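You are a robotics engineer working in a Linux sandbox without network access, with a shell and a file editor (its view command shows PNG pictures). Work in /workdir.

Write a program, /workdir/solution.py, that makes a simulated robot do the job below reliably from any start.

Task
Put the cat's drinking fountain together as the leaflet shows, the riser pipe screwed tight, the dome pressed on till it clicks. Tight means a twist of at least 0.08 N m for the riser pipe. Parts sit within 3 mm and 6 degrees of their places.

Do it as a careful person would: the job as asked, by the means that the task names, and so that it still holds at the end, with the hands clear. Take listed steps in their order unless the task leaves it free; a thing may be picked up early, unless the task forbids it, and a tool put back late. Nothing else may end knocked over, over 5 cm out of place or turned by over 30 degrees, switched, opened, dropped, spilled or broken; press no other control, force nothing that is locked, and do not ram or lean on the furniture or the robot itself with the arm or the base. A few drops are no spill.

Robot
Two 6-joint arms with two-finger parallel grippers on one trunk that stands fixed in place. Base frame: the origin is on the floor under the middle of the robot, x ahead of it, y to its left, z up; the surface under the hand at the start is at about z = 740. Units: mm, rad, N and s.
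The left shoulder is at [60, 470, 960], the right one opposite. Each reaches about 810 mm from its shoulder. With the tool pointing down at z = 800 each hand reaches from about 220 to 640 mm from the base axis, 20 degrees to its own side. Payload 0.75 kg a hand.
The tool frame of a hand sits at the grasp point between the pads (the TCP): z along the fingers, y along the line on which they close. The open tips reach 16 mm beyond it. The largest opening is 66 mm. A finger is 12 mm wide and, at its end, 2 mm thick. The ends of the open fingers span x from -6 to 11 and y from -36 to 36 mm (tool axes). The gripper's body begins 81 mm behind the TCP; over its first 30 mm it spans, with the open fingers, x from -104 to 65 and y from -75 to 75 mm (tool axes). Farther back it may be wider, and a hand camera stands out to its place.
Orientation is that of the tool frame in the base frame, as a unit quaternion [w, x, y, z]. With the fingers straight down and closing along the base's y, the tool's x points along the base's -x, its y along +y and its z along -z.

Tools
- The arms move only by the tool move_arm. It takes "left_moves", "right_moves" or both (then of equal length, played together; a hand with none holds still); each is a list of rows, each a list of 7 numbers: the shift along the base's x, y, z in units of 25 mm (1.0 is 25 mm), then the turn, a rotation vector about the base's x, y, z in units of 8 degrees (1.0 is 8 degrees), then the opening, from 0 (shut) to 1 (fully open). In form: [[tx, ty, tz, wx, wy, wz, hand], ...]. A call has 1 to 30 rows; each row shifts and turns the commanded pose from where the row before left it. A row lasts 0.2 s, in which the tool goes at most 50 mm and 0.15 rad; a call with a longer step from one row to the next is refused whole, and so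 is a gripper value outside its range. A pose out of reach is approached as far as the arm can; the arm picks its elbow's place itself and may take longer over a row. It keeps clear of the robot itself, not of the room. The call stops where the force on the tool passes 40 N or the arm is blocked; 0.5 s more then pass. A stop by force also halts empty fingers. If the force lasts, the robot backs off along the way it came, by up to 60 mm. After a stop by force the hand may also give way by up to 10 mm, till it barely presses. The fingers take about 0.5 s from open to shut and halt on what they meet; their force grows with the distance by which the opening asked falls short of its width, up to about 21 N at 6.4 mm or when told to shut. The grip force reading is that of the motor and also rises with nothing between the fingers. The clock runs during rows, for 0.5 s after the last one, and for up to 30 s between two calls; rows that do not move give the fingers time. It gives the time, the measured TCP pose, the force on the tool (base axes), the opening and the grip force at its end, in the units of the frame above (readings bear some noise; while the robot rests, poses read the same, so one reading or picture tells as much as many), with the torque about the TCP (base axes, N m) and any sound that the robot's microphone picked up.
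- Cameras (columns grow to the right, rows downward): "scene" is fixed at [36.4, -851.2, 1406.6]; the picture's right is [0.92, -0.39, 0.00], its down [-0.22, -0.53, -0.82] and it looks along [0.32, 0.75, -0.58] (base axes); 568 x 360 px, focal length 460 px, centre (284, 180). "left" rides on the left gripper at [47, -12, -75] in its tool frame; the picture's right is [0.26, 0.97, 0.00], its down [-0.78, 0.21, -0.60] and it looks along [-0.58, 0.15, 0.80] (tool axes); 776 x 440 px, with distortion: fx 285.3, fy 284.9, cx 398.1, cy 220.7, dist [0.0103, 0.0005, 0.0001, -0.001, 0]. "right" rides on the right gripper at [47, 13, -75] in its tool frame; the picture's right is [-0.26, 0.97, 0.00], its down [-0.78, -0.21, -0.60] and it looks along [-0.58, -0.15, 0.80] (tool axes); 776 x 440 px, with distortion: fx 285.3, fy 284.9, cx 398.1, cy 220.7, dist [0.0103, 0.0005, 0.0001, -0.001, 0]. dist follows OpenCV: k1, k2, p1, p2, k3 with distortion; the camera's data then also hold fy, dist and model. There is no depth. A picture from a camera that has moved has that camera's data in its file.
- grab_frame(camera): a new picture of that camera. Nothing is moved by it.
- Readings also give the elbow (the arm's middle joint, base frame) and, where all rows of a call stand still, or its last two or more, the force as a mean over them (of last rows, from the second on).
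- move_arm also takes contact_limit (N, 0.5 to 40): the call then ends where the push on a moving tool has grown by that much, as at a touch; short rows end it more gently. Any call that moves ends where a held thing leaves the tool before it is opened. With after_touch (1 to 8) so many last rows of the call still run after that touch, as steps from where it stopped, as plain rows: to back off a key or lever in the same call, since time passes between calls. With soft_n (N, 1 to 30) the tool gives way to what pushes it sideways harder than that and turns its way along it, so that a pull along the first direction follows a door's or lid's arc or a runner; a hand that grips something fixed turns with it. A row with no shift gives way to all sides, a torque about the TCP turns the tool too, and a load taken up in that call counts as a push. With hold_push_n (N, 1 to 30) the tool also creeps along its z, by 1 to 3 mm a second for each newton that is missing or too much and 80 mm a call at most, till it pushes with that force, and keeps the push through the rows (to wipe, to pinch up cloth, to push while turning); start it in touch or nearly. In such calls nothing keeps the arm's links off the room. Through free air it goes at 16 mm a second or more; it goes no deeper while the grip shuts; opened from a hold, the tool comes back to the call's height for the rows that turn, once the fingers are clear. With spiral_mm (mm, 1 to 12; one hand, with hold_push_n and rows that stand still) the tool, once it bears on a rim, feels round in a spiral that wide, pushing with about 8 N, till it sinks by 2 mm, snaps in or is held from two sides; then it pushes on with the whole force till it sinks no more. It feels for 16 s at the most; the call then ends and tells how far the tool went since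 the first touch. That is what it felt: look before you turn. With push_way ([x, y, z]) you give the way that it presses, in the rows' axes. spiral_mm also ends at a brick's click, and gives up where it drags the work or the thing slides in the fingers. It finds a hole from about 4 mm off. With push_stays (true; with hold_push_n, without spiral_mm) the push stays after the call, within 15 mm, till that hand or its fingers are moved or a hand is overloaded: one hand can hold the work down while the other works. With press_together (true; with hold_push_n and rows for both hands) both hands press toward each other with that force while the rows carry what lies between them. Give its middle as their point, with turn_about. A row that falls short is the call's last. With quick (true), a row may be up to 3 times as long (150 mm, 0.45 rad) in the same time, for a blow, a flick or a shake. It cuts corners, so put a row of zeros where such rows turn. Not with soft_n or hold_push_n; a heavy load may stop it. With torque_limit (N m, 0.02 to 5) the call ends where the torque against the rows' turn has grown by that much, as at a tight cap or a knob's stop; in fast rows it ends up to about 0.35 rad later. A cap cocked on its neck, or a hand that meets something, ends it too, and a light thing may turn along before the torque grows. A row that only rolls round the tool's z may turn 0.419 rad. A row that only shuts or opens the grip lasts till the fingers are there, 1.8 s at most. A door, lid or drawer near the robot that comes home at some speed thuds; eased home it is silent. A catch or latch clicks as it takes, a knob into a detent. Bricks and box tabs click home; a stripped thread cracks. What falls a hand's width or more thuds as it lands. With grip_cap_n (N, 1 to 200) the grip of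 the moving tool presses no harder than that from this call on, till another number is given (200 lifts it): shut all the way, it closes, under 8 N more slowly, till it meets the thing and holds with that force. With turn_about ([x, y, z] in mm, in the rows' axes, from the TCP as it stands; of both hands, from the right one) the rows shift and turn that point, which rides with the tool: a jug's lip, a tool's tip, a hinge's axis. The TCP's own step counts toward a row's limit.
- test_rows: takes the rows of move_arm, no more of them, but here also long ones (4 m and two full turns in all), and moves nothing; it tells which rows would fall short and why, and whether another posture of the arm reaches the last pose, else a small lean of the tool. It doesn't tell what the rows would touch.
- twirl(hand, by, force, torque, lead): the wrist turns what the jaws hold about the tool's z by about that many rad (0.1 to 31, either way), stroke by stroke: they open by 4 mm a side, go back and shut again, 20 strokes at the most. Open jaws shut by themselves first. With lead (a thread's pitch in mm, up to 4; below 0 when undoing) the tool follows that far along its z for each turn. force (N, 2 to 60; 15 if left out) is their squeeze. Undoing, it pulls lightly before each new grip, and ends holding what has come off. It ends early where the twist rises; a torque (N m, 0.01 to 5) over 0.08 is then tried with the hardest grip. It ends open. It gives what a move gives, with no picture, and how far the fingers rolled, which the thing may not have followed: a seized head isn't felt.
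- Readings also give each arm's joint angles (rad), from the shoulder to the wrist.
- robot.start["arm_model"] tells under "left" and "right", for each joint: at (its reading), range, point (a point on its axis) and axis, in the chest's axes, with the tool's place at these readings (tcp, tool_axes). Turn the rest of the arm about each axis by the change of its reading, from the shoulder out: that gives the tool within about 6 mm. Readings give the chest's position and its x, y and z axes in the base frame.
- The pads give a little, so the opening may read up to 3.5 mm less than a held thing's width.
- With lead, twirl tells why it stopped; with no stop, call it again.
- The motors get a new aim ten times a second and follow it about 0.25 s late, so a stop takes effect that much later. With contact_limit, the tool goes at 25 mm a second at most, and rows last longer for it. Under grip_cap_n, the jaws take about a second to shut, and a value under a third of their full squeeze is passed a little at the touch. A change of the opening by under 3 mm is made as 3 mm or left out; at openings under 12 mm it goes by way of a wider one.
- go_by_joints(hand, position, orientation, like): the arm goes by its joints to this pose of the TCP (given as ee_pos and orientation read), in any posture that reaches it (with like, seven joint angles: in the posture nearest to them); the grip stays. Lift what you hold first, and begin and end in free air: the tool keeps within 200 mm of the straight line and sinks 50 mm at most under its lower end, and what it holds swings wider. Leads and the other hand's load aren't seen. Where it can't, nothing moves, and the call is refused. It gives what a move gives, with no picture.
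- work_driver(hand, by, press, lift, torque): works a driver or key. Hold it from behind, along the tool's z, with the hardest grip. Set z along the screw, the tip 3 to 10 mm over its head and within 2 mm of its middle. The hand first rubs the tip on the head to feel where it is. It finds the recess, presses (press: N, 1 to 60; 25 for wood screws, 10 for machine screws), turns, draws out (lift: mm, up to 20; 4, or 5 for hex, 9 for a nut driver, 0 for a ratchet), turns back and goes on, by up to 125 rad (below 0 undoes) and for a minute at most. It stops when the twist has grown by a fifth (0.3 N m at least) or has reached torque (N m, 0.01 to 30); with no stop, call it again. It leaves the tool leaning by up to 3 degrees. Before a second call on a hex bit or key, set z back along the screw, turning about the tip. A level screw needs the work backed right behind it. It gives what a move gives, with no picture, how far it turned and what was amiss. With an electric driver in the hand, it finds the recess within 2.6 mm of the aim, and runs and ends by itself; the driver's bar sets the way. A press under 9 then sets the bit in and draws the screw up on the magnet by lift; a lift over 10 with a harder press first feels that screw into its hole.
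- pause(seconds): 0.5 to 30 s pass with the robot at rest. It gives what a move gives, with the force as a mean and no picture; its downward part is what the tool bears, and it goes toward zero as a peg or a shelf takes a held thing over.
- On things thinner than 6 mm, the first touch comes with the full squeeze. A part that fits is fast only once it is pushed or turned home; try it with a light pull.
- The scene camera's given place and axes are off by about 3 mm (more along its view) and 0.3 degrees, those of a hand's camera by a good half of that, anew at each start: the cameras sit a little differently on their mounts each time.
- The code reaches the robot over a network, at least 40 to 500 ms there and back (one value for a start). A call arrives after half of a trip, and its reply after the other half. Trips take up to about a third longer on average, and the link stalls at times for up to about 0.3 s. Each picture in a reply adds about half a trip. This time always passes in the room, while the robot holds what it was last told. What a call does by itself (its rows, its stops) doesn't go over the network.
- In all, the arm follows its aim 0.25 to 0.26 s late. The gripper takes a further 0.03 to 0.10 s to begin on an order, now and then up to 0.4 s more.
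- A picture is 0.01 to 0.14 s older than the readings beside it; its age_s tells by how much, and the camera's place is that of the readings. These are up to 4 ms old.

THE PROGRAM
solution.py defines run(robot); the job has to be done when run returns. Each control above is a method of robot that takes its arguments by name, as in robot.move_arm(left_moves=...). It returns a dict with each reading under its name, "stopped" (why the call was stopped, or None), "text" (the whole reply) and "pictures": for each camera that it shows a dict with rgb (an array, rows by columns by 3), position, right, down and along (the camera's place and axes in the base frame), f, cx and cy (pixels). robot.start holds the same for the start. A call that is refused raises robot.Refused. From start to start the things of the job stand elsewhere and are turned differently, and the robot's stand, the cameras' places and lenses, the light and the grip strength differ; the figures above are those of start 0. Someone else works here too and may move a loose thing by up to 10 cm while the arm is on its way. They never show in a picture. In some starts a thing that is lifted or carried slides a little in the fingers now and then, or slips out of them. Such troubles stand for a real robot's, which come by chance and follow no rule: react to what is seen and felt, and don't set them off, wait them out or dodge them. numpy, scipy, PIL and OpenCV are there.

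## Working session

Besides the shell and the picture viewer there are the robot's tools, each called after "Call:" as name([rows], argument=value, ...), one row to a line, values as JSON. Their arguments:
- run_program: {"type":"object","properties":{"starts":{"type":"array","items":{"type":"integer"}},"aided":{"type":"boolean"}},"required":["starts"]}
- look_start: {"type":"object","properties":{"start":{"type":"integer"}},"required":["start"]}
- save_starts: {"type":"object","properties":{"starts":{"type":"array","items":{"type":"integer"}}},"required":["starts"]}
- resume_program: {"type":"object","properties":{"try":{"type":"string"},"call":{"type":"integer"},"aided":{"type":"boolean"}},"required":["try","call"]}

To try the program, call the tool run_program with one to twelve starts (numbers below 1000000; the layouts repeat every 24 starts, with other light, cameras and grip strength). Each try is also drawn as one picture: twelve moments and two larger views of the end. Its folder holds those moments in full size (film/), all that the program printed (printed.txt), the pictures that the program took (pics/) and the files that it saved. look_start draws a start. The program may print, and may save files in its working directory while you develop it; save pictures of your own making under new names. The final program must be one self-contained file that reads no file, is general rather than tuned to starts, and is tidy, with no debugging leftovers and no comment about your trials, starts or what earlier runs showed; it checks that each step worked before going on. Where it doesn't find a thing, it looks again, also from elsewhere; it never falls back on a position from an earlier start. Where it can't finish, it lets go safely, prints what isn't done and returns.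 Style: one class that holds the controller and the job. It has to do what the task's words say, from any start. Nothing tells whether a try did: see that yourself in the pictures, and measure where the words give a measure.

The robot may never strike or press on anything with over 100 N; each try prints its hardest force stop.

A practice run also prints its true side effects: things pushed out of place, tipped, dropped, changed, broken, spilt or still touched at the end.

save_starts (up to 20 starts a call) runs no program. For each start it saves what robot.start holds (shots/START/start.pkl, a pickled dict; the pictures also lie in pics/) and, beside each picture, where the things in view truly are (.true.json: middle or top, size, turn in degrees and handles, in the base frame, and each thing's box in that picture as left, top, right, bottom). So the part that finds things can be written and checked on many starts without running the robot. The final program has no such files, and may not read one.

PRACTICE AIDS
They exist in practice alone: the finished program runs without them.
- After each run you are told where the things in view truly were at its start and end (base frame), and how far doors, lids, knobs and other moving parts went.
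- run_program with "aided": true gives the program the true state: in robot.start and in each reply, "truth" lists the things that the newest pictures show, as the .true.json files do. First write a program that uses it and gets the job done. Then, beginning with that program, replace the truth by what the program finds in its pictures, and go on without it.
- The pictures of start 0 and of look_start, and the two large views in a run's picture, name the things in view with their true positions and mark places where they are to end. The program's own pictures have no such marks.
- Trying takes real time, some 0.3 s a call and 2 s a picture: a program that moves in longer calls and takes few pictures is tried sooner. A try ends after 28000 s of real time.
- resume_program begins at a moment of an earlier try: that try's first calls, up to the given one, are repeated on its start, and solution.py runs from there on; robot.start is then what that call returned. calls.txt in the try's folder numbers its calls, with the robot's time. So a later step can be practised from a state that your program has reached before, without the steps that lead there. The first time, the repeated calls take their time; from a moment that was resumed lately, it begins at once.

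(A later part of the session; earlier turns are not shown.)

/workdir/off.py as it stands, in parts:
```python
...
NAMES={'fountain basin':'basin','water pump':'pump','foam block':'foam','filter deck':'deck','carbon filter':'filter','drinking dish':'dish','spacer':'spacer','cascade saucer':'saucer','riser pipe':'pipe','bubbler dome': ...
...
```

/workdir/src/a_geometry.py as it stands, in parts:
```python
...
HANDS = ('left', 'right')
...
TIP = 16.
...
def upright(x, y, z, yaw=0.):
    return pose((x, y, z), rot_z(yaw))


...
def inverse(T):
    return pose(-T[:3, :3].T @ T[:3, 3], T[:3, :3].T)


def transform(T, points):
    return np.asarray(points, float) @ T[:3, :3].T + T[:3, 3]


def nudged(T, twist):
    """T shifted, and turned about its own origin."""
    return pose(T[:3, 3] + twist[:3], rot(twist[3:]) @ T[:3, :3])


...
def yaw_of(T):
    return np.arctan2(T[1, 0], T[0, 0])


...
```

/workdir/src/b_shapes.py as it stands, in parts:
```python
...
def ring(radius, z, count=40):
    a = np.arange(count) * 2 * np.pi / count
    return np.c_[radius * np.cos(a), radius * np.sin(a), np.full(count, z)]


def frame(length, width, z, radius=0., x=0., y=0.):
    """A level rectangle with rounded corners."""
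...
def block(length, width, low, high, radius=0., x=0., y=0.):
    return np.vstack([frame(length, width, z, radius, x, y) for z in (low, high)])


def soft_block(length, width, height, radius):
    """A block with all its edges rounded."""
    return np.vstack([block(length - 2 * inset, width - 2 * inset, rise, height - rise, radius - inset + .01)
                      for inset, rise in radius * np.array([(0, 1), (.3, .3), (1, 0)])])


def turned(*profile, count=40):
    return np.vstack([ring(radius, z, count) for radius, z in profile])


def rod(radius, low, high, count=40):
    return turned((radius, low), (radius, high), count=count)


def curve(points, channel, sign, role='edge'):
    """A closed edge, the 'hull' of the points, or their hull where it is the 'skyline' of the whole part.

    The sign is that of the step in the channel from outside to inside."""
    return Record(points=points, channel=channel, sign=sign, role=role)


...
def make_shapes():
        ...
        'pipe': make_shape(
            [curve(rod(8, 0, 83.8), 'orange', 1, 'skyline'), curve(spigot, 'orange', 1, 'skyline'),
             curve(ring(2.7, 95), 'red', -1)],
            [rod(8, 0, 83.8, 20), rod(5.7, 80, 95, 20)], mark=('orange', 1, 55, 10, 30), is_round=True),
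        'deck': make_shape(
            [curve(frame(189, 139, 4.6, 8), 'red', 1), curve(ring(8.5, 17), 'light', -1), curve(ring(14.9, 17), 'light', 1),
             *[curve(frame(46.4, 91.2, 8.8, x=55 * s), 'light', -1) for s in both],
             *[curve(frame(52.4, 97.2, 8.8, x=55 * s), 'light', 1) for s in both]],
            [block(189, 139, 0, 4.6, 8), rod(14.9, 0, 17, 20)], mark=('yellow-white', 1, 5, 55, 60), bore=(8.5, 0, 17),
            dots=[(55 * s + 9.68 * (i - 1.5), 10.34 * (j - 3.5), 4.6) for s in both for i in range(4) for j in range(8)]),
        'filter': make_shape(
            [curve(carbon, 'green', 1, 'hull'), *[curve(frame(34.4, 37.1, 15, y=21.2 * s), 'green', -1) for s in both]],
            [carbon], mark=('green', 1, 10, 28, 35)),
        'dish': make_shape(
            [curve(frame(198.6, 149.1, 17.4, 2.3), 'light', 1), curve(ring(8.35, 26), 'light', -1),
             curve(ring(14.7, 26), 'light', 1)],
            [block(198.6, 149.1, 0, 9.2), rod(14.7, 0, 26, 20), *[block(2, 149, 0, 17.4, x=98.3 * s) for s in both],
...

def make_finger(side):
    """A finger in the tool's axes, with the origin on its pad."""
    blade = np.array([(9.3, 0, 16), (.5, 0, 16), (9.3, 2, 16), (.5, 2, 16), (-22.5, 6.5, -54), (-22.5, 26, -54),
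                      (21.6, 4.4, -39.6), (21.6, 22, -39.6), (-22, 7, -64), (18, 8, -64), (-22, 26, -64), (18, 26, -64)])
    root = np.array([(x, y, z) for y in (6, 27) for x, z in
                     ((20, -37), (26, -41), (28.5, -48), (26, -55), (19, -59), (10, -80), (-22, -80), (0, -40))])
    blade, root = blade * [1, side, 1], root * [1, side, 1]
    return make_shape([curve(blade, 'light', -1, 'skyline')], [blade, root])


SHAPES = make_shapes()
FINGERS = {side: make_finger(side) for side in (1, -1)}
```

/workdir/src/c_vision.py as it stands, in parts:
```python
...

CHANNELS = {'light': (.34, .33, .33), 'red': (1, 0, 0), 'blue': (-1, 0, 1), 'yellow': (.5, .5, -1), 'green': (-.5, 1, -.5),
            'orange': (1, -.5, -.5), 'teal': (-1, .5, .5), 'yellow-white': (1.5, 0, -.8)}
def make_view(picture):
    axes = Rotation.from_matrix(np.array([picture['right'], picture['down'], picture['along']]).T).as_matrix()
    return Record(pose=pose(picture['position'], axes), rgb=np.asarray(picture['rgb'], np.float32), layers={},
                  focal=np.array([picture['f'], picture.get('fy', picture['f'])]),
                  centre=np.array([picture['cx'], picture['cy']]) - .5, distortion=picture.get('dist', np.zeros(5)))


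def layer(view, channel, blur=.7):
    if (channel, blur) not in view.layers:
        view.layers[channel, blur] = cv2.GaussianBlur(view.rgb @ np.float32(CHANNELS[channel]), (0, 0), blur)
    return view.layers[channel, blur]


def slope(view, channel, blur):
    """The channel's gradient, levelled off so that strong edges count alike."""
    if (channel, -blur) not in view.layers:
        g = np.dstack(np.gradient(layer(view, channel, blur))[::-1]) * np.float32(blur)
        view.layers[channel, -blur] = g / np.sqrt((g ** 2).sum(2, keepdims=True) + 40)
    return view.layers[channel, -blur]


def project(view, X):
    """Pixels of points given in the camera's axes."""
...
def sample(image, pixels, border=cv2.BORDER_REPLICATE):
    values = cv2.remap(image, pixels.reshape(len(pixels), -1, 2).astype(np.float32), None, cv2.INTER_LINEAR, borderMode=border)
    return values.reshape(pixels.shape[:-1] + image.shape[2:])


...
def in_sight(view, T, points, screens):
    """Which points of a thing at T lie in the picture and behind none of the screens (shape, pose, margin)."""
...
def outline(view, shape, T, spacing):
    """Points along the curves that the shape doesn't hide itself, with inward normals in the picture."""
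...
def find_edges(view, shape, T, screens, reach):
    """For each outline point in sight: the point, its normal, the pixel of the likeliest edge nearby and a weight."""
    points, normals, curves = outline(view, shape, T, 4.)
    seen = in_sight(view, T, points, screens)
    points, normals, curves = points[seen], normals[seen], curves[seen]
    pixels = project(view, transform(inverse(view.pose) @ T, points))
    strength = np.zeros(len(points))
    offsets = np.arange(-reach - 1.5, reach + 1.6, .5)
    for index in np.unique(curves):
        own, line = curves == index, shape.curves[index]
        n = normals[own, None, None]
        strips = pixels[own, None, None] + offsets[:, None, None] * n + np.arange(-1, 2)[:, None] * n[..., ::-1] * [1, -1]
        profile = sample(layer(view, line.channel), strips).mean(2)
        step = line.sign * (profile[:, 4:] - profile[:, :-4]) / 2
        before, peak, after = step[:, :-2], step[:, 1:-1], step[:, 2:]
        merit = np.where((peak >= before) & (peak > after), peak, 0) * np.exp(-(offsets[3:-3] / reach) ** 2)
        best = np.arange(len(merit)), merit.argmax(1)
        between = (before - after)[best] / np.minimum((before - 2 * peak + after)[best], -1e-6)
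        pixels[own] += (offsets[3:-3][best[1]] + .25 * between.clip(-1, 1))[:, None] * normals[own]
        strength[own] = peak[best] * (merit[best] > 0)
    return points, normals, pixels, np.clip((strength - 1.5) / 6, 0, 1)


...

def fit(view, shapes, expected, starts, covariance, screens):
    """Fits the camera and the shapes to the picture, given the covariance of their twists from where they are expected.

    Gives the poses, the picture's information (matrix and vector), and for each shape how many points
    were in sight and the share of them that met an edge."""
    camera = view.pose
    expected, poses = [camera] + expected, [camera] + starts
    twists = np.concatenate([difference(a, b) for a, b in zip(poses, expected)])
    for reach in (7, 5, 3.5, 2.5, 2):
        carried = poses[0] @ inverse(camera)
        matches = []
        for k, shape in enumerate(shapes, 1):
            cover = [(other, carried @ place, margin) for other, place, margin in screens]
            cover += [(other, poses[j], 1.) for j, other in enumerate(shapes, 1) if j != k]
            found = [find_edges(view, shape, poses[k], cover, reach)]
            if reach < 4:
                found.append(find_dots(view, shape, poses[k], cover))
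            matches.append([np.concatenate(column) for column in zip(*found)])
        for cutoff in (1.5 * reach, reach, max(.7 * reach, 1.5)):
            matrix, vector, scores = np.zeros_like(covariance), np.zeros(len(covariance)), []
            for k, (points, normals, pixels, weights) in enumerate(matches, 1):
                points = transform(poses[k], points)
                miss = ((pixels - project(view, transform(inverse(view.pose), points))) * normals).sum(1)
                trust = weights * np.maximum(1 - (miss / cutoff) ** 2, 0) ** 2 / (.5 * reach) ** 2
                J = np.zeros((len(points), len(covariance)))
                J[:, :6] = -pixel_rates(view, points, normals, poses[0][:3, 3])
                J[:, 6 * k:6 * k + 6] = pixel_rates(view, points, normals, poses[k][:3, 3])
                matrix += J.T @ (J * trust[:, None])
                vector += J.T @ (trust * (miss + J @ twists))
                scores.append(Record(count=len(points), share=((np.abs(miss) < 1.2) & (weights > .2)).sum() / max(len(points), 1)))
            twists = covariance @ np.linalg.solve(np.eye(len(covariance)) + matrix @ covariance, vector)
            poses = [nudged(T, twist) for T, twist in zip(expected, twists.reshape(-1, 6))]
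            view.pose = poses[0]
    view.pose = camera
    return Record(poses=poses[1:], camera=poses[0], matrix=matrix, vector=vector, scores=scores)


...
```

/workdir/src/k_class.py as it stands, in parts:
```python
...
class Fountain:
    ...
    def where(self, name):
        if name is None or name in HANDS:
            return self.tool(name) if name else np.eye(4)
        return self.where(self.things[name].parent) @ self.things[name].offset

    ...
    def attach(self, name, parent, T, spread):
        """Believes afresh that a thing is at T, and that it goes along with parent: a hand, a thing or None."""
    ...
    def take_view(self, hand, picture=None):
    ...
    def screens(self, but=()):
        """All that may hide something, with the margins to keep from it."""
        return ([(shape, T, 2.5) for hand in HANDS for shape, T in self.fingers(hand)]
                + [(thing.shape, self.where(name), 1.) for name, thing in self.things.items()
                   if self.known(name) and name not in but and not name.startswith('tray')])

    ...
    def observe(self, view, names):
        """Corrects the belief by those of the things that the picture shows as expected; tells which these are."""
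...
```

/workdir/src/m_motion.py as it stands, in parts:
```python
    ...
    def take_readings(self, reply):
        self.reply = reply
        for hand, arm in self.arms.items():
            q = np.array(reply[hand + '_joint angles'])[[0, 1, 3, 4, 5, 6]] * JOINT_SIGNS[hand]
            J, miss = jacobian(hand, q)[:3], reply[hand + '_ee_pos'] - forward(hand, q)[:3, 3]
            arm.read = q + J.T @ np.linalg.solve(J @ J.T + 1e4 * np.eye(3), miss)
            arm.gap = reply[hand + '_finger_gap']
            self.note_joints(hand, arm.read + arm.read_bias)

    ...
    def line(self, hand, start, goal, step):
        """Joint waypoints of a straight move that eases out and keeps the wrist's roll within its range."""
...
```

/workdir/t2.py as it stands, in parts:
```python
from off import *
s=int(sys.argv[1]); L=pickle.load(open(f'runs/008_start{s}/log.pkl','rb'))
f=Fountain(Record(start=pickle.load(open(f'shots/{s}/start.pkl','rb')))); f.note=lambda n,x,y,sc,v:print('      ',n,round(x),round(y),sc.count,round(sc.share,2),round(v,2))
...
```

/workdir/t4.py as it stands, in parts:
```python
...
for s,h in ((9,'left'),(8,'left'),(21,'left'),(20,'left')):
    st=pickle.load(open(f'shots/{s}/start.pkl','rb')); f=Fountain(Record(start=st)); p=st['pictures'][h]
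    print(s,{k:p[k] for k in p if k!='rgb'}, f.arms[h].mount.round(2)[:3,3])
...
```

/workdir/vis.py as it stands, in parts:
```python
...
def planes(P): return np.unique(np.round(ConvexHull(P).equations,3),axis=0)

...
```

View /workdir/pics/a.png

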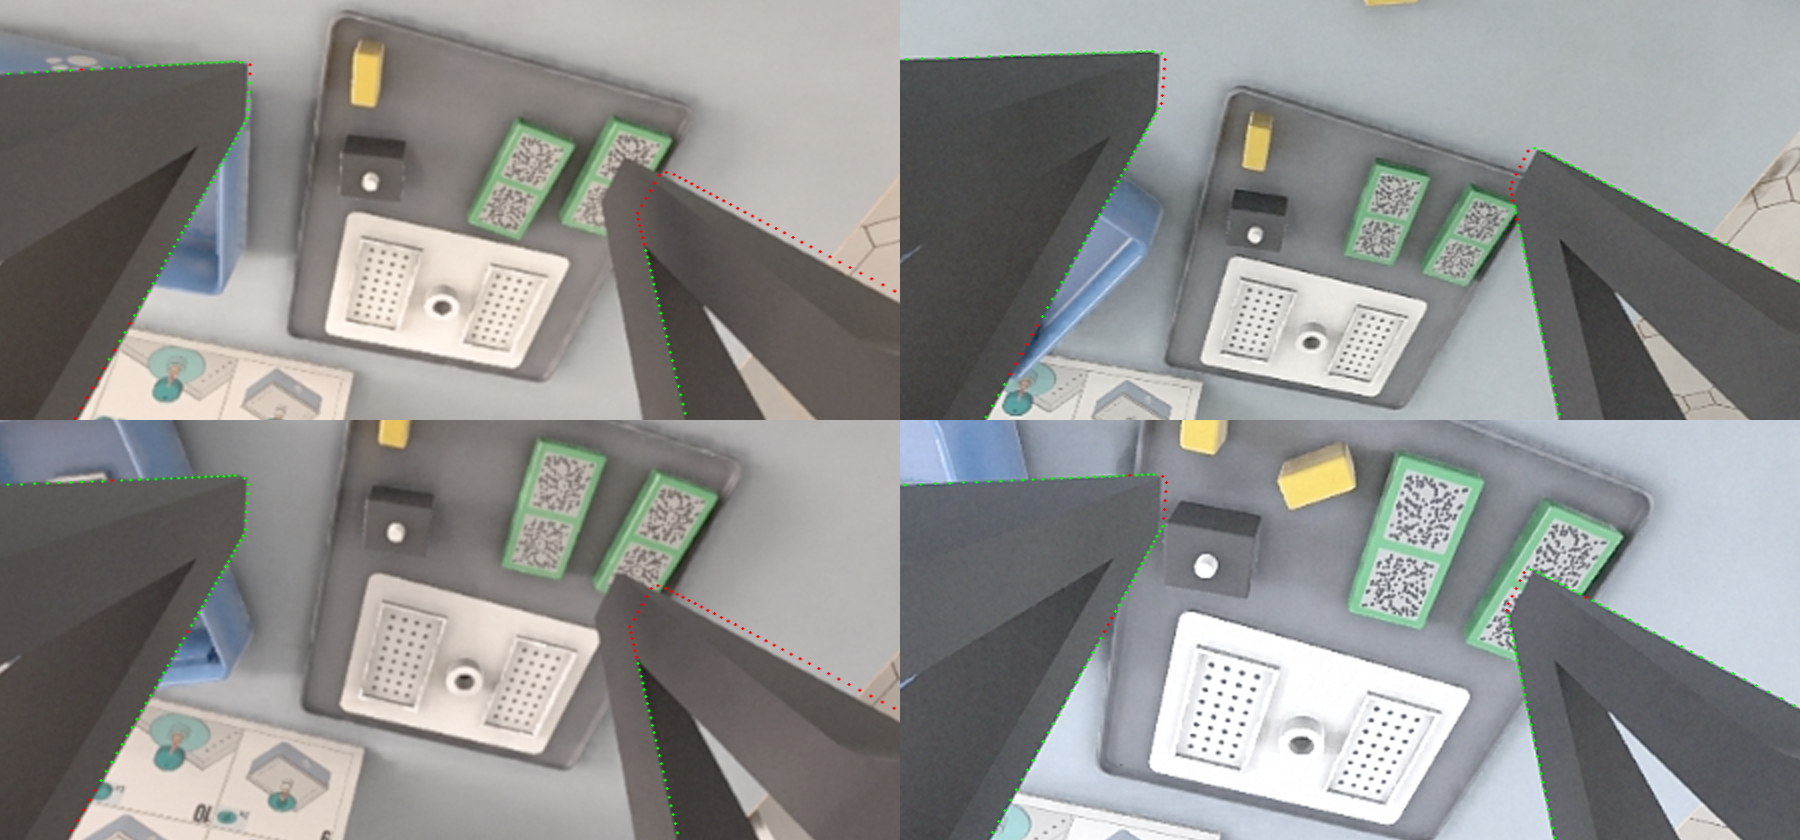

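```bash
cd /workdir; cat > t5.py <<'E'
from off import *
from scipy.optimize import least_squares
from scipy.sparse import lil_matrix
np.set_printoptions(precision=2)
def blade(p,side):
    x1,x2,zt,t,y0,xa,ya,xb,yb,yc,ya2=p
    return np.array([(x1,y0,zt),(x2,y0,zt),(x1,y0+t,zt),(x2,y0+t,zt),(xa,ya,-54),(xa,ya2,-54),(xb,yb,-39.6),(xb,yc,-39.6)])*[1,side,1]
p=np.array([9.3,.5,16,2,0,-22.5,6.5,21.6,4.4,22,26.]); p0=p.copy()
D=[]; keys=[]
for s in range(24):
    st=pickle.load(open(f'shots/{s}/start.pkl','rb'))
    for h in HANDS:
        f=Fountain(Record(start=st)); k=len(keys); keys.append((s,h)); m=f.arms[h].mount
        D.append((k,m,make_view(st['pictures'][h]),66.))
        if s in (1,7):
            for l in pickle.load(open(f'runs/008_start{s}/log.pkl','rb')):
                if l['hand']==h: D.append((k,m,make_view(l['pic']),l['reply'][h+'_finger_gap'])); print(s,h,D[-1][3])
E=np.zeros((len(keys),6))
def poly(d,e,p,side,dg=0):
    k,m,v,g=d; X=transform(inverse(nudged(m,e)),blade(p,side)+[0,side*(g+dg)/2,0]); uv=project(v,X)
    return uv[cv2.convexHull(np.float32(uv),returnPoints=False)[:,0]]
def dist(P,pts):
    e=np.roll(P,-1,0)-P; n=np.c_[e[:,1],-e[:,0]]/np.linalg.norm(e,axis=1)[:,None]
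    return (np.einsum('pkj,kj->pk',pts[:,None]-P[None],n)).max(1)
def edges(d,e,p,side,reach):
    k,m,v,g=d; P=poly(d,e,p,side); tip=project(v,transform(inverse(nudged(m,e)),[5,side*g/2,16])); out=[]
    for a,b in zip(P,np.roll(P,-1,0)):
        L=np.linalg.norm(b-a); u=(b-a)/L; n=np.array([u[1],-u[0]])
        t=np.arange(2,L-1.5,2.); c=a+t[:,None]*u; r=np.linalg.norm(c-tip,axis=1); c=c[(r<(130 if g>30 else 70))&((r<25)|(np.arange(len(c))%3==0))]
        if not len(c): continue
        o=np.arange(-reach-3,reach+3.1,.25); pr=sample(layer(v,'light'),c[:,None]+o[:,None]*n); gr=pr[:,4:]-pr[:,:-4]; j=gr[:,8:-8].argmax(1)+8
        i=np.arange(len(c)); ok=(pr[i,np.minimum(j+12,len(o)-1)]-pr[i,np.maximum(j-8,0)]>45)
        out.append((c+o[j+2][:,None]*n)[ok])
    return np.vstack(out+[np.zeros((0,2))])
for reach in (9,6,3,2,2):
    M=[[edges(d,E[d[0]],p,s,reach) for s in (1,-1)] for d in D]
    def res(x):
        pp=x[:11]; EE=x[11:].reshape(-1,6)
        return np.concatenate([dist(poly(d,EE[d[0]],pp,s),pts)/.5 for d,m in zip(D,M) for s,pts in zip((1,-1),m)]+[(EE/[1.5,1.5,1.8,.003,.003,.003]).ravel(),(pp-p0)/3])
    n=sum(len(a) for m in M for a in m); S=lil_matrix((n+E.size+11,11+E.size),dtype=int); S[:n,:11]=1; i=0
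    for d,m in zip(D,M): c=len(m[0])+len(m[1]); S[i:i+c,11+6*d[0]:17+6*d[0]]=1; i+=c
    for j in range(E.size): S[n+j,11+j]=1
    for j in range(11): S[n+E.size+j,j]=1
    r=least_squares(res,np.r_[p,E.ravel()],jac_sparsity=S,loss='soft_l1',f_scale=1.5,x_scale=np.r_[np.ones(11),np.tile([1,1,1,.003,.003,.003],len(keys))],max_nfev=25)
    p=r.x[:11]; E=r.x[11:].reshape(-1,6); print(reach,n,np.median(abs(r.fun[:n]))*.5,p)
EE=E*[1,1,1,1e3,1e3,1e3]
for h in (0,1): print(EE[h::2].mean(0),EE[h::2].std(0))
print(EE[[2,3,14,15]]); i=0
for d,m in zip(D,M):
    c=len(m[0])+len(m[1]); print(keys[d[0]],d[3],c,round(np.sqrt(np.mean(r.fun[i:i+c]**2))*.5,2),end=' | '); i+=c
E
OMP_NUM_THREADS=1 python t5.py
```

```text
1 left 66.0
1 left 0.0
1 left 0.0
1 left 0.0
1 left 0.0
1 left 0.0
1 left 65.6
1 right 66.0
1 right 0.0
1 right 0.0
1 right 0.0
1 right 0.0
1 right 0.0
1 right 65.9
7 left 65.9
7 left 0.0
7 left 0.0
7 left 0.0
7 left 0.0
7 left 0.0
7 left 65.9
7 right 65.9
7 right 0.0
7 right 0.0
7 right 0.0
7 right 0.0
7 right 0.0
7 right 65.8
9 5763 0.2112080405929273 [ 10.09   0.45  13.28   1.61  -1.17 -22.7    4.98  20.42  -1.1   24.43  26.  ]
6 6091 0.21248635879760513 [ 10.7    1.36  11.35   2.34  -1.86 -22.16   4.62  20.24  -1.25  24.73  26.  ]
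3 6008 0.22253949123622374 [ 10.66   1.23  11.67   2.    -1.73 -22.27   4.69  20.23  -0.83  24.81  26.  ]
2 6015 0.2252107351700246 [ 10.54   1.09  11.94   2.02  -1.63 -22.33   4.71  20.32  -0.73  24.56  26.  ]
2 5997 0.2331011377740353 [ 10.54   1.06  11.99   1.96  -1.61 -22.39   4.75  20.31  -0.71  24.59  26.  ]
[-0.01  0.69  0.16 -3.27  0.38 -1.76] [1.19 1.55 2.77 9.35 2.91 6.22]
[ 0.1  -0.32  0.08  0.76 -0.4  -0.08] [1.28 1.24 1.56 1.43 2.68 1.62]
[[-1.59 -0.7   0.09 -0.26 -0.77  0.09]
 [-0.75 -0.89 -0.45 -1.7  -1.19  0.34]
 [-0.26 -0.24 -0.06 -4.41 -3.97 -1.64]
 [ 0.2  -1.71  0.06  0.3  -5.45 -0.86]]
(0, 'left') 66.0 104 0.26 | (0, 'right') 66.0 93 0.29 | (1, 'left') 66.0 99 0.35 | (1, 'left') 66.0 124 0.28 | (1, 'left') 0.0 52 0.79 | (1, 'left') 0.0 40 0.95 | (1, 'left') 0.0 52 0.9 | (1, 'left') 0.0 51 0.95 | (1, 'left') 0.0 42 0.81 | (1, 'left') 65.6 113 0.28 | (1, 'right') 66.0 104 0.35 | (1, 'right') 66.0 126 0.26 | (1, 'right') 0.0 48 0.85 | (1, 'right') 0.0 24 1.03 | (1, 'right') 0.0 14 0.37 | (1, 'right') 0.0 43 0.82 | (1, 'right') 0.0 14 1.22 | (1, 'right') 65.9 107 0.36 | (2, 'left') 66.0 89 0.61 | (2, 'right') 66.0 105 0.35 | (3, 'left') 66.0 111 0.28 | (3, 'right') 66.0 88 0.28 | (4, 'left') 66.0 77 0.28 | (4, 'right') 66.0 98 0.46 | (5, 'left') 66.0 68 0.32 | (5, 'right') 66.0 109 0.36 | (6, 'left') 66.0 85 0.26 | (6, 'right') 66.0 82 0.45 | (7, 'left') 66.0 32 0.24 | (7, 'left') 65.9 123 0.26 | (7, 'left') 0.0 52 0.75 | (7, 'left') 0.0 25 1.09 | (7, 'left') 0.0 50 1.04 | (7, 'left') 0.0 34 0.85 | (7, 'left') 0.0 15 0.88 | (7, 'left') 65.9 97 0.25 | (7, 'right') 66.0 86 0.39 | (7, 'right') 65.9 118 0.29 | (7, 'right') 0.0 48 0.84 | (7, 'right') 0.0 36 0.71 | (7, 'right') 0.0 32 0.64 | (7, 'right') 0.0 46 0.81 | (7, 'right') 0.0 27 1.79 | (7, 'right') 65.8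 97 0.26 | (8, 'left') 66.0 110 0.37 | (8, 'right') 66.0 103 0.51 | (9, 'left') 66.0 95 0.4 | (9, 'right') 66.0 82 0.26 | (10, 'left') 66.0 82 1.0 | (10, 'right') 66.0 88 0.26 | (11, 'left') 66.0 84 0.24 | (11, 'right') 66.0 84 0.5 | (12, 'left') 66.0 103 0.27 | (12, 'right') 66.0 83 0.56 | (13, 'left') 66.0 109 0.27 | (13, 'right') 66.0 109 0.4 | (14, 'left') 66.0 88 0.38 | (14, 'right') 66.0 79 0.62 | (15, 'left') 66.0 118 0.37 | (15, 'right') 66.0 70 0.42 | (16, 'left') 66.0 102 0.23 | (16, 'right') 66.0 88 0.6 | (17, 'left') 66.0 107 0.35 | (17, 'right') 66.0 90 0.22 | (18, 'left') 66.0 82 0.26 | (18, 'right') 66.0 57 0.51 | (19, 'left') 66.0 111 0.4 | (19, 'right') 66.0 99 0.45 | (20, 'left') 66.0 89 0.56 | (20, 'right') 66.0 92 0.21 | (21, 'left') 66.0 69 0.37 | (21, 'right') 66.0 73 0.52 | (22, 'left') 66.0 78 0.27 | (22, 'right') 66.0 94 0.46 | (23, 'left') 66.0 99 0.26 | (23, 'right') 66.0 100 0.4 | 
```

```bash
cd /workdir; sed -i 's/if l\[.hand.\]==h: D.append/if l["hand"]==h and l["reply"][h+"_finger_gap"]>30: D.append/; s/; print(s,h,D\[-1\]\[3\])//; s/(pp-p0)\/3\]/(pp-p0)\/np.array([3,3,ZS,1,YS,3,3,3,3,3,3])]/' t5.py; sed -i '2a ZS,YS=float(sys.argv[1]),float(sys.argv[2])' t5.py; sed -i '$d' t5.py; sed -i '$d' t5.py; echo 'print(EE[::2].T)' >> t5.py; OMP_NUM_THREADS=1 python t5.py 3 .01 & OMP_NUM_THREADS=1 python t5.py .01 .01 > /tmp/o2; wait; cat /tmp/o2
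```

```text
9 5038 0.20184642837959554 [  8.77  -1.21  16.57   1.67  -0.   -24.63   5.99  20.52   4.4   24.32  26.  ]
6 5297 0.19812494708702388 [  8.77  -1.26  16.59   1.62  -0.   -24.72   5.94  20.58   4.4   24.09  26.  ]
3 5282 0.21908725302476395 [  8.77  -1.25  16.59   1.61  -0.   -24.7    5.92  20.62   4.4   23.97  26.  ]
2 5271 0.22933821222816997 [  8.78  -1.23  16.58   1.6   -0.   -24.76   5.96  20.61   4.4   24.    26.  ]
2 5266 0.2322724219233585 [  8.78  -1.24  16.59   1.6   -0.   -24.75   5.95  20.59   4.4   24.08  26.  ]
[ 0.02  0.25  0.28 -1.05  0.32 -2.69] [1.25 1.58 2.89 9.32 2.62 6.28]
[ 0.13  0.19  0.14 -1.   -0.42  1.12] [1.25 1.3  1.64 1.61 2.82 1.74]
[[-1.68 -1.27  0.24  1.4   0.34 -1.65]
 [-0.78 -0.47 -0.34 -4.18 -0.69  1.29]
 [-0.34 -0.56 -0.05 -0.96 -1.79 -2.07]
 [ 0.13 -1.27  0.13 -1.7  -3.75  0.31]]
[[ -0.23  -1.68  -3.2    0.05   2.15   0.66   0.39  -0.34  -0.43   0.59  -1.11   0.9    1.05   0.5   -1.34   1.94   0.19  -1.14   0.85  -1.67  -0.86   0.39   1.73   1.02]
 [  2.42  -1.27  -2.15   1.48  -1.79   1.57  -0.77  -0.56  -0.29   2.69  -3.58   1.61  -1.95   0.42   0.68   0.68   0.31   0.22   0.2    0.67   0.65   2.03   0.02   2.76]
 [ -0.95   0.24  13.31   0.93  -0.77   0.95  -2.    -0.05  -0.23   0.33   1.4    0.22  -0.83   0.14  -0.33  -0.11  -0.21  -1.58  -1.49   1.28  -1.58  -1.78   0.94  -1.18]
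 [  1.56   1.4    3.4   -1.12   1.21   1.88   5.31  -0.96   2.26  -2.92 -44.72   1.05   3.7   -0.44   3.19   0.08   1.4    0.86   3.43  -0.73  -2.11  -1.12  -0.42  -1.31]
 [ -0.12   0.34  -3.54   2.87  -0.61  -0.4    1.25  -1.79  -2.09   1.32   9.3    0.78  -1.39  -2.41   1.66   3.42  -3.67   0.87  -0.23   0.86  -0.95   1.28  -1.51   2.41]
 [ -1.73  -1.65 -27.31   1.08   1.76  -2.15  -0.39  -2.07  -0.06   0.11 -15.94  -0.4    0.38   3.36  -0.59  -0.02  -0.61  -0.85  -1.22  -3.94  -1.79  -7.39  -3.46   0.42]]
9 5038 0.20212793448893596 [  8.77  -1.21  16.     1.66   0.   -24.47   5.96  20.39   4.4   24.14  26.  ]
6 5293 0.20056490074982491 [  8.77  -1.28  16.     1.61  -0.   -24.44   5.83  20.39   4.4   24.08  26.  ]
3 5240 0.21910448497982782 [  8.77  -1.24  16.     1.62  -0.   -24.54   5.9   20.45   4.4   23.91  26.  ]
2 5220 0.22751302739890278 [  8.78  -1.24  16.     1.6   -0.   -24.55   5.91  20.47   4.4   23.87  26.  ]
2 5236 0.23216530168657679 [  8.78  -1.24  16.     1.6   -0.   -24.53   5.89  20.45   4.4   23.94  26.  ]
[ 0.02  0.25 -0.29 -1.02  0.2  -2.76] [1.25 1.59 2.88 9.04 2.41 6.29]
[ 0.13  0.18 -0.39 -0.89 -0.51  1.07] [1.27 1.25 1.61 1.53 2.86 1.69]
[[-1.67 -1.28 -0.32  1.28  0.16 -1.66]
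 [-0.79 -0.4  -0.92 -3.71 -0.6   1.59]
 [-0.35 -0.62 -0.6  -1.51 -1.65 -2.25]
 [ 0.1  -1.2  -0.43 -1.11 -3.48  0.54]]
[[ -0.17  -1.67  -3.19   0.04   2.22   0.64   0.33  -0.35  -0.46   0.56  -0.96   0.78   1.05   0.48  -1.33   1.98   0.19  -1.13   0.84  -1.66  -0.85   0.41   1.73   1.05]
 [  2.57  -1.28  -2.16   1.53  -1.73   1.62  -0.8   -0.62  -0.39   2.77  -3.49   1.46  -2.06   0.5    0.76   0.67   0.27   0.17   0.15   0.63   0.69   2.04  -0.03   2.76]
 [ -1.58  -0.32  12.74   0.35  -1.32   0.36  -2.62  -0.6   -0.76  -0.28   0.85  -0.41  -1.37  -0.47  -0.86  -0.67  -0.73  -2.1   -2.03   0.73  -2.14  -2.35   0.28  -1.71]
 [  2.58   1.28   3.4   -0.81   1.72   2.37   5.12  -1.51   1.29  -2.17 -43.38   0.17   2.82   0.37   3.91   0.02   1.21   0.54   2.77  -1.08  -1.94  -0.95  -0.67  -1.46]
 [ -0.41   0.16  -3.81   3.09  -1.58  -0.11   1.89  -1.65  -2.05   1.68   7.43   2.03  -1.58  -2.09   1.5    2.9   -3.86   0.56  -0.01   0.51  -1.1    0.94  -1.49   1.94]
 [ -1.13  -1.66 -27.49   1.24   1.9   -1.93  -0.75  -2.25  -0.44   0.3  -15.73  -1.49   0.05   3.6   -0.38  -0.06  -0.91  -1.21  -1.35  -3.96  -1.63  -7.53  -3.98   0.61]]
```

```bash
cd /workdir; python - <<'E'
import re
p='src/b_shapes.py'; s=open(p).read()
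old=s[s.index("    blade = np.array("):s.index("    root = np.array(")]
s=s.replace(old,"""    blade = np.array([(8.8, 0, 16.3), (-1.2, 0, 16.3), (8.8, 1.6, 16.3), (-1.2, 1.6, 16.3), (-24.6, 5.9, -54), (-24.6, 26, -54),
                      (20.5, 4.4, -39.6), (20.5, 24, -39.6), (-24, 7, -64), (18, 8, -64), (-24, 26, -64), (18, 26, -64)])
""")
open(p,'w').write(s)
E
ls shots/0 shots/0/pics; python -c "
import json;d=json.load(open('shots/0/pics/000_left.true.json'));print(str(d)[:900])"; cat summ.py
```

```text
shots/0:
pics
start.pkl

shots/0/pics:
000_left.json
000_left.png
000_left.true.json
000_right.json
000_right.png
000_right.true.json
000_scene.json
000_scene.png
000_scene.true.json
{'time_s': 0.0, 'things': [{'name': 'fountain basin', 'centre': [585.0, -87.0, 771.0], 'size': [200.0, 150.0, 62.0], 'yaw': 80.0, 'tilt': 0, 'foot_top_z': [740.0, 802.0], 'box': [143, 186, 324, 295]}, {'name': 'water pump', 'centre': [485.0, 124.0, 764.0], 'size': [44.0, 36.0, 41.0], 'yaw': -82.0, 'tilt': 0, 'foot_top_z': [744.0, 785.0], 'box': [383, 184, 419, 220]}, {'name': 'foam block', 'centre': [426.0, 218.0, 759.0], 'size': [16.0, 34.0, 30.0], 'yaw': 63.0, 'tilt': 0, 'foot_top_z': [744.0, 774.0], 'box': [466, 167, 495, 198]}, {'name': 'foam block', 'centre': [417.0, 107.0, 759.0], 'size': [16.0, 34.0, 30.0], 'yaw': -84.0, 'tilt': 0, 'foot_top_z': [744.0, 774.0], 'box': [395, 136, 413, 170]}, {'name': 'filter deck', 'centre': [603.0, 207.0, 752.0], 'size': [189.0, 139.0, 17.0], 'yaw': -90.0, 'tilt': 0, 'foot_top_z': [744.0, 761.0], 'box': [364, 222, 489, 307]}, {'name': 'carbon filt
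import json,pickle,numpy as np
from PIL import Image
for s in range(24):
    th={}
    for c in ['scene','left','right']:
        for t in json.load(open(f'shots/{s}/pics/000_{c}.true.json'))['things']:
            th[(t['name'],tuple(t['centre']))]=t
    st=pickle.load(open(f'shots/{s}/start.pkl','rb'))
    print('---',s, st['left_ee_pos'],st['right_ee_pos'],st['pictures']['scene']['position'],st['pictures']['scene']['f'],st['chest position'])
    for k,t in sorted(th.items()):
        print('   ',t['name'],t['centre'],t['size'],t['yaw'],t['tilt'],t['foot_top_z'])
```

```bash
cd /workdir; cat >> off.py <<'E'
def truth_of(s):
    th={}
    for c in ('scene','left','right'):
        for t in json.load(open(f'/workdir/shots/{s}/pics/000_{c}.true.json'))['things']: th[t['name'],tuple(t['centre'])]=t
    return name_truth(th.values())
def name_truth(ts):
    out={}
    for t in ts:
        n=NAMES.get(t['name'])
        if n in('foam','filter','tray'): n+=' 2' if n+' 1' in out else ' 1'
        if n: out[n]=upright(*t['centre'][:2],t['foot_top_z'][0],np.radians(t['yaw']))
    return out
E
cat > t6.py <<'E'
from off import *
import collections
ST=collections.defaultdict(list); SH=collections.defaultdict(list)
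for s in range(int(sys.argv[1]),24,2):
    st=pickle.load(open(f'shots/{s}/start.pkl','rb')); f=Fountain(Record(start=st)); tr=truth_of(s)
    for n,T in tr.items(): f.attach(n,None,T,[.5,.5,.3,.002,.002,.01])
    for h in HANDS:
        v=f.take_view(h,st['pictures'][h]); names=f.observe(v,[n for n in THINGS if n[:4]!='tray'])
        for n in names:
            sh=f.things[n].shape; T=f.where(n); P,N,C=outline(v,sh,T,4.); ok=in_sight(v,T,P,f.screens([n])); P,N,C=P[ok],N[ok],C[ok]
            uv=project(v,transform(inverse(v.pose)@T,P))
            for c in np.unique(C):
                o=C==c; line=sh.curves[c]; L=layer(v,line.channel)
                if o.sum()<5: continue
                k=np.max([line.sign*(sample(L,uv[o]+(d+1)*N[o])-sample(L,uv[o]+(d-1)*N[o]))/2 for d in (-1,0,1)],0)
                ST[n.split()[0],c].append(np.percentile(k,[15,50]))
pickle.dump(dict(ST),open(f'/tmp/st{sys.argv[1]}.pkl','wb'))
E
OMP_NUM_THREADS=1 python t6.py 0 & OMP_NUM_THREADS=1 python t6.py 1; wait; python - <<'E'
import pickle,numpy as np
np.set_printoptions(precision=1,suppress=True)
a,b=[pickle.load(open(f'/tmp/st{k}.pkl','rb')) for k in (0,1)]
for k in sorted(set(a)|set(b)):
    v=np.array(a.get(k,[])+b.get(k,[])); print(k[0],int(k[1]),len(v),'p15:',np.percentile(v[:,0],[5,50]),'median:',np.percentile(v[:,1],[0,10,50,90]))
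E
```

```text
basin 0 43 p15: [2.5 4.5] median: [ 3.   4.6 11.1 15.1]
basin 1 15 p15: [13.  26.5] median: [22.5 25.6 37.3 48.9]
basin 2 25 p15: [21.6 29.9] median: [23.6 26.8 38.  48.2]
basin 3 15 p15: [16.6 30.5] median: [23.9 25.  38.  49.2]
basin 4 14 p15: [19.4 28.5] median: [24.  32.  39.2 48.8]
deck 0 24 p15: [37. 48.] median: [41.  42.9 52.5 59.3]
deck 1 24 p15: [39.7 50. ] median: [43.1 47.1 54.6 65.1]
deck 2 24 p15: [0.7 5. ] median: [14.3 14.9 19.8 25.1]
deck 3 24 p15: [0.4 4.2] median: [ 5.   6.2 10.6 13.1]
deck 4 24 p15: [1.6 4.6] median: [ 7.6  8.7 12.4 16.3]
deck 5 24 p15: [-7.4 -2. ] median: [-0.5  1.6  6.5 10. ]
deck 6 24 p15: [-8.8 -1.6] median: [ 1.8  2.3  7.2 11.2]
dish 0 24 p15: [-11.2  -4.1] median: [19.  22.6 29.8 36.1]
dish 1 17 p15: [22.  47.8] median: [-5.9 32.9 49.8 62.3]
dish 2 17 p15: [-3.9 -0.3] median: [2.2 2.7 5.3 8. ]
dome 0 4 p15: [6.6 8.1] median: [ 9.6 10.3 15.3 18.9]
dome 1 4 p15: [13.5 18.7] median: [18.1 18.6 25.2 32.4]
filter 0 48 p15: [4.5 8.8] median: [ 4.6  8.1 11.7 15.2]
filter 1 43 p15: [ 9.8 12.8] median: [ 9.9 12.1 14.5 16.5]
filter 2 43 p15: [ 9.9 13.2] median: [10.7 12.6 14.7 17.1]
foam 0 65 p15: [ 7.2 10. ] median: [10.7 13.7 25.5 31.7]
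pipe 0 6 p15: [1.  2.4] median: [13.5 16.  21.  22.2]
pipe 1 4 p15: [17.9 21.9] median: [21.  21.4 28.  36.7]
pipe 2 5 p15: [30.4 49.3] median: [30.3 35.8 55.7 59.2]
pump 0 26 p15: [-0.3  3.2] median: [ 3.6  5.2  9.1 12.9]
pump 1 25 p15: [33.7 41.8] median: [39.4 42.5 51.6 63.4]
saucer 0 26 p15: [11.5 16.7] median: [14.8 16.5 19.2 22.8]
saucer 1 19 p15: [10.6 15.7] median: [ 6.1 14.5 18.7 21. ]
saucer 2 20 p15: [ 6.1 10.8] median: [ 7.9 10.  12.8 17.9]
spacer 0 5 p15: [3.5 7.2] median: [15.4 17.8 21.7 29.7]
spacer 1 5 p15: [32.2 43.1] median: [35.7 38.2 47.6 57.3]
```

```bash
cd /workdir; df -h . | tail -1; rm -f located.pkl; ls runs/008_start1 runs/008_start1/pics | head -30; head -5 runs/008_start1/calls.txt | cut -c1-300; du -sh runs/*; python - <<'E'
import pickle
L=pickle.load(open('runs/008_start1/log.pkl','rb')); print(L[1]['reply']['text']); print(L[1]['reply'].keys()); print(L[1]['truth'][:2] if isinstance(L[1]['truth'],list) else L[1]['truth'])
E
awk '/^---/{s=$2} /basin|tray/{print s,$0}' summ.txt | cut -c1-75 | paste - - - | sed 's/\[[0-9. ,]*\] \([-0-9.]*\) 0.*\t/\1 /' | head -0; python - <<'E'
from off import *
for s in range(24):
    tr=truth_of(s); g=lambda n:(int(tr[n][0,3]),int(tr[n][1,3]),int(np.degrees(yaw_of(tr[n]))))
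    print(s,g('basin'),*[g(n) for n in tr if n[:4]=='tray'],[(n,*g(n)[:2]) for n in tr if tr[n][2,3]<742 and n[:4] not in('tray','basi')])
E
```

```text
/dev/vda        252G  2.1G   80G   3% /
runs/008_start1:
calls.txt
film
film.png
log.pkl
pics
printed.txt
solution.py

runs/008_start1/pics:
000_left.json
000_left.png
000_right.json
000_right.png
000_scene.json
000_scene.png
002_left.json
002_left.png
004_left.json
004_left.png
007_left.json
007_left.png
009_left.json
009_left.png
011_left.json
011_left.png
015_right.json
015_right.png
017_right.json
017_right.png
1 2.2 s move_arm
2 2.4 s grab_frame
3 4.3 s move_arm
4 4.5 s grab_frame
5 6.7 s move_arm
1.3M	runs/002_start1
19M	runs/004_start0
19M	runs/005_start0
37M	runs/006_start0
93M	runs/007_start0
92M	runs/007_start6
27M	runs/008_start1
25M	runs/008_start7
5.5M	runs/009_start7
5.5M	runs/010_start7
5.2M	runs/011_start7
clock: 4.3
left_ee_pos: [239.4, 271.0, 999.6]
left_orientation: [-0.002, 0.125, 0.992, -0.001]
left_contact_force: [3.6, -1.8, 1.7]
left_wrist_torque: [-0.01, 0.09, -0.08]
left_finger_gap: 0.0
left_grip_force: 19.7
left_joint angles: [0.834, -0.278, 0.0, 2.068, 0.003, 1.353, 0.581]
left_elbow: [42.9, 488.2, 1265.1]
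right_ee_pos: [322.0, -145.2, 1003.7]
right_orientation: [-0.006, -0.002, 1.0, -0.005]
right_contact_force: [-2.0, -0.9, -0.8]
right_wrist_torque: [0.04, -0.05, -0.02]
right_finger_gap: 66.0
right_grip_force: 0.0
right_joint angles: [0.89, 0.216, 0.0, 1.477, 0.003, 1.464, 0.885]
right_elbow: [137.0, -374.9, 1240.0]
left joints allow a turn about the tool's z of: [3.491, -2.443]
chest position: [-0.1, -0.2, 960.1]
chest axes: [[1.0, 0.0, 0.0], [0.0, 1.0, 0.0], [0.0, 0.0, 1.0]]
dict_keys(['stopped', 'text', 'clock', 'left_ee_pos', 'left_orientation', 'left_contact_force', 'left_wrist_torque', 'left_finger_gap', 'left_grip_force', 'left_joint angles', 'left_elbow', 'right_ee_pos', 'right_orientation', 'right_contact_force', 'right_wrist_torque', 'right_finger_gap', 'right_grip_force', 'right_joint angles', 'right_elbow', "left joints allow a turn about the tool's z of", 'chest position', 'chest axes', 'truth'])
[{'name': 'fountain basin', 'centre': [538.0, -28.0, 771.0], 'size': [200.0, 150.0, 62.0], 'yaw': -173.0, 'tilt': 0, 'foot_top_z': [740.0, 802.0]}, {'name': 'water pump', 'centre': [535.0, 174.0, 764.0], 'size': [44.0, 36.0, 41.0], 'yaw': -82.0, 'tilt': 0, 'foot_top_z': [744.0, 785.0]}]
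0 (585, -87, 80) (535, -373, -90) (535, 207, -90) [('filter 2', 273, 160), ('spacer', 325, -378)]
1 (538, -28, -173) (585, 257, -90) (596, -340, -92) [('foam 1', 323, 194), ('spacer', 353, -323)]
2 (604, 37, 157) (585, 307, -90) [('foam 1', 404, 260)]
3 (580, -70, -76) (535, -373, -90) (536, 212, -85) []
4 (587, -96, 0) (585, 207, -90) [('filter 2', 359, 166)]
5 (550, -3, -91) (535, 257, -90) (535, -323, -90) [('foam 1', 335, 217)]
6 (482, 11, 0) (535, 257, -90) (535, -323, -90) [('foam 1', 329, 179), ('spacer', 222, -290)]
7 (506, -53, -100) (535, 207, -90) [('foam 1', 308, 199)]
8 (561, -57, 153) (535, -373, -90) (535, 207, -90) [('foam 1', 287, 161), ('spacer', 369, -402)]
9 (530, -67, -88) (535, 207, -90) (535, -373, -90) [('foam 1', 318, 170)]
10 (559, -69, 107) (535, 207, -90) (535, -373, -90) [('foam 1', 280, 159)]
11 (555, 20, 53) (535, 307, -90) (535, -273, -90) [('filter 1', 343, 397), ('filter 2', 278, 253)]
12 (590, -81, -112) (585, 207, -90) (585, -373, -90) [('foam 1', 404, 217)]
13 (595, 98, -97) (585, -223, -90) (585, 357, -90) [('foam 1', 350, 322)]
14 (553, -74, -110) (537, 207, -87) (535, -373, -90) [('foam 1', 279, 172)]
15 (522, 12, -177) (535, -273, -90) (535, 307, -90) [('foam 1', 311, 284), ('filter 1', 370, 467)]
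16 (521, 12, 82) (543, -288, -93) [('foam 1', 281, 257), ('spacer', 254, -240)]
17 (542, -70, 176) (535, 207, -90) (535, -373, -90) [('foam 1', 324, 205)]
18 (535, 17, 83) (535, 307, -90) (535, -273, -90) [('foam 1', 362, 320)]
19 (531, -96, -97) (535, 207, -90) [('filter 2', 295, 149)]
20 (526, -66, -77) (528, 206, -91) (545, -385, -93) [('spacer', 251, -370)]
21 (568, 107, -155) (535, -173, -90) (536, 386, -89) [('foam 1', 347, 363)]
22 (552, -64, -6) (535, 175, -90) [('foam 1', 287, 167), ('spacer', 249, -404)]
23 (528, 27, 103) (535, 307, -90) (542, -284, -89) [('foam 1', 323, 281)]
```

```bash
cd /workdir; python - <<'E'
p='src/b_shapes.py'; s=open(p).read()
a=s.index("def curve("); b=s.index("def make_finger")
s=s[:a]+'''def curve(points, channel, contrast, role='edge'):
    """A closed edge, the 'hull' of the points, or their hull where it is the 'skyline' of the whole part.

    The contrast is the least step in the channel from outside to inside."""
    return Record(points=points, channel=channel, sign=np.sign(contrast), contrast=abs(contrast), role=role)


def make_shape(curves, solids, mark=None, dots=(), bore=None, is_round=False, trust=1.):
    """A mark is the blob that gives a part away: channel, sign, height, radius and how far off its middle may be."""
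    corners = np.vstack(solids)
    return Record(curves=curves, mark=mark, dots=np.reshape(dots, (-1, 3)), bore=bore, is_round=is_round, trust=trust,
                  solids=[np.unique(ConvexHull(s).equations.round(3), axis=0) for s in solids],
                  low=corners.min(0), high=corners.max(0), radius=np.hypot(*corners.T[:2]).max())


def make_shapes():
    """The parts as they lie, with z = 0 at the foot."""
    both = (1, -1)
    pump, stud = soft_block(44, 36, 32.4, 2.7), turned((4.8, 32), (4.8, 40), (4.3, 41))
    foam, carbon = soft_block(16, 34, 30, 2.2), soft_block(45, 90, 15, 2.2)
    spigot = turned((5.7, 80), (5.7, 94.3), (5, 95))
    dome = turned((19.8, 0), *[(.3 + 19.5 * np.cos(a), 12.4 + 9.6 * np.sin(a)) for a in np.linspace(0, np.pi / 2, 7)])
    return {
        'basin': make_shape(
            [curve(np.vstack([block(200, 150, 6, 62, 12.5), frame(188, 138, 0, 6.5)]), 'blue', 3, 'hull'),
             curve(frame(45.1, 37.1, 16), 'red', -8), curve(frame(93, 43, 16), 'red', 8),
             *[curve(frame(17.1, 35.1, 16, x=34.55 * s), 'red', -8) for s in both]],
            [block(2.5, 140, 0, 62, x=98.7 * s) for s in both] + [block(190, 2.5, 0, 62, y=73.7 * s) for s in both]
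            + [block(8, 110, 0, 40, x=94 * s) for s in both], mark=('blue', 1, 30, 60, 90)),
        'pump': make_shape([curve(pump, 'light', -2.5, 'skyline'), curve(stud, 'light', 12, 'hull')],
                           [pump, rod(4.8, 32, 41, 16)], mark=('light', 1, 37, 5, 8)),
        'foam': make_shape([curve(foam, 'yellow', 5, 'hull')], [foam], mark=('yellow', 1, 17, 14, 14)),
        'pipe': make_shape(
            [curve(rod(8, 0, 83.8), 'orange', 5, 'skyline'), curve(spigot, 'orange', 6, 'skyline'),
             curve(ring(2.7, 95), 'red', -9)],
            [rod(8, 0, 83.8, 20), rod(5.7, 80, 95, 20)], mark=('orange', 1, 55, 10, 30), is_round=True),
        'deck': make_shape(
            [curve(frame(189, 139, 4.6, 8), 'red', 12), curve(ring(8.5, 17), 'light', -12), curve(ring(14.9, 17), 'light', 4),
             *[curve(frame(46.4, 91.2, 8.8, x=55 * s), 'light', -3) for s in both]],
            [block(189, 139, 0, 4.6, 8), rod(14.9, 0, 17, 20)], mark=('white', 1, 5, 55, 60), bore=(8.5, 0, 17),
            dots=[(55 * s + 9.68 * (i - 1.5), 10.34 * (j - 3.5), 4.6) for s in both for i in range(4) for j in range(8)]),
        'filter': make_shape(
            [curve(carbon, 'green', 3.5, 'hull'), *[curve(frame(34.4, 37.1, 15, y=21.2 * s), 'green', -5) for s in both]],
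            [carbon], mark=('green', 1, 10, 28, 35)),
        'dish': make_shape(
            [curve(frame(198.6, 149.1, 17.4, 2.3), 'light', 6), curve(ring(8.35, 26), 'light', -10),
             curve(ring(14.7, 26), 'light', 2.5)],
            [block(198.6, 149.1, 0, 9.2), rod(14.7, 0, 26, 20), *[block(2, 149, 0, 17.4, x=98.3 * s) for s in both],
             *[block(198, 2, 0, 17.4, y=73.5 * s) for s in both]], mark=('light', -1, 26, 8, 8), bore=(8.35, 0, 26),
            dots=[(78 * s, 15 * (j - 3), 9.2) for s in both for j in range(7)]),
        'spacer': make_shape(
            [curve(rod(13.4, 0, 22), 'light', 3, 'hull'), curve(ring(8.4, 22), 'light', -11)],
            [rod(13.4, 0, 22, 20)], mark=('light', -1, 22, 7, 8), bore=(8.4, 0, 22), is_round=True),
        'saucer': make_shape(
            [curve(rod(41.8, 7.9, 9), 'teal', 6, 'hull'), curve(ring(8.4, 18), 'teal', -5), curve(ring(13.4, 18), 'light', 3.5)],
            [rod(41.8, 2, 5, 20), rod(13.4, 0, 18, 20)], mark=('teal', 1, 9, 36, 25), bore=(8.4, 0, 18), is_round=True),
        'dome': make_shape([curve(dome, 'teal', 4, 'hull'), curve(ring(2.1, 22), 'light', -6)],
                           [turned((19.8, 0), (19.8, 12.4), (14, 19.2), (4, 22), count=16)],
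                           mark=('teal', 1, 13, 18, 14), is_round=True),
        'socket': make_shape([], [rod(13, 0, 15, 12)], is_round=True),
        'tray': make_shape([curve(frame(300, 260, 11, 12), 'light', -4)], [block(300, 260, 0, 4)], trust=.01),
    }


'''+s[b:]
s=s.replace("[curve(blade, 'light', -1, 'skyline')]","[curve(blade, 'light', -8, 'skyline')]")
s=s.replace('''SHAPES = make_shapes()''','''def finger_skin(opening):
    """Points all over both fingers, in the tool's axes."""
    points = []
    for depth in np.arange(0, 96, 4.):
        low, high = max(-1.2 - depth / 3, -25), 28.5 if depth > 52 else 8.8 + .21 * depth
        points += [(x, side * (opening / 2 + y), TIP - depth) for x in np.linspace(low, high, 7)
                   for y in np.linspace(0, min(1.6 + .4 * depth, 26), 3) for side in (1, -1)]
    return np.array(points)


def distance_to(shape, T, points):
    """About how near the points come to a shape."""
    points = transform(inverse(T), points)
    return min((points @ planes[:, :3].T + planes[:, 3]).max(1).min() for planes in shape.solids)


SHAPES = make_shapes()''')
open(p,'w').write(s)

p='src/c_vision.py'; s=open(p).read()
s=s.replace("'blue': (-1, 0, 1)","'blue': (-1, 0, .6)").replace("'yellow-white'","'white'")
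s=s.replace("view.layers[channel, -blur] = g / np.sqrt((g ** 2).sum(2, keepdims=True) + 40)","view.layers[channel, -blur] = view.free[..., None] * g / np.sqrt((g ** 2).sum(2, keepdims=True) + 40)")
s=s.replace("strength[own] = peak[best] * (merit[best] > 0)","strength[own] = peak[best] * (merit[best] > 0) / line.contrast")
s=s.replace("np.clip((strength - 1.5) / 6, 0, 1)","np.clip(strength - .6, 0, 1)")
s=s.replace("def fit(view, shapes, expected, starts, covariance, screens):","def fit(view, shapes, expected, starts, covariance, screens, reaches=(7, 5, 3.5, 2.5, 2)):")
s=s.replace("    for reach in (7, 5, 3.5, 2.5, 2):\n","    for reach in reaches:\n")
s=s.replace("trust = weights * np.maximum","trust = shapes[k - 1].trust * weights * np.maximum")
s=s.replace("""    return Record(poses=poses[1:], camera=poses[0], matrix=matrix, vector=vector, scores=scores)""","""    surprise = twists @ np.linalg.solve(covariance, twists)
    return Record(poses=poses[1:], camera=poses[0], matrix=matrix, vector=vector, scores=scores, surprise=surprise)""")
open(p,'w').write(s)
E
```

```text
(no output)
```

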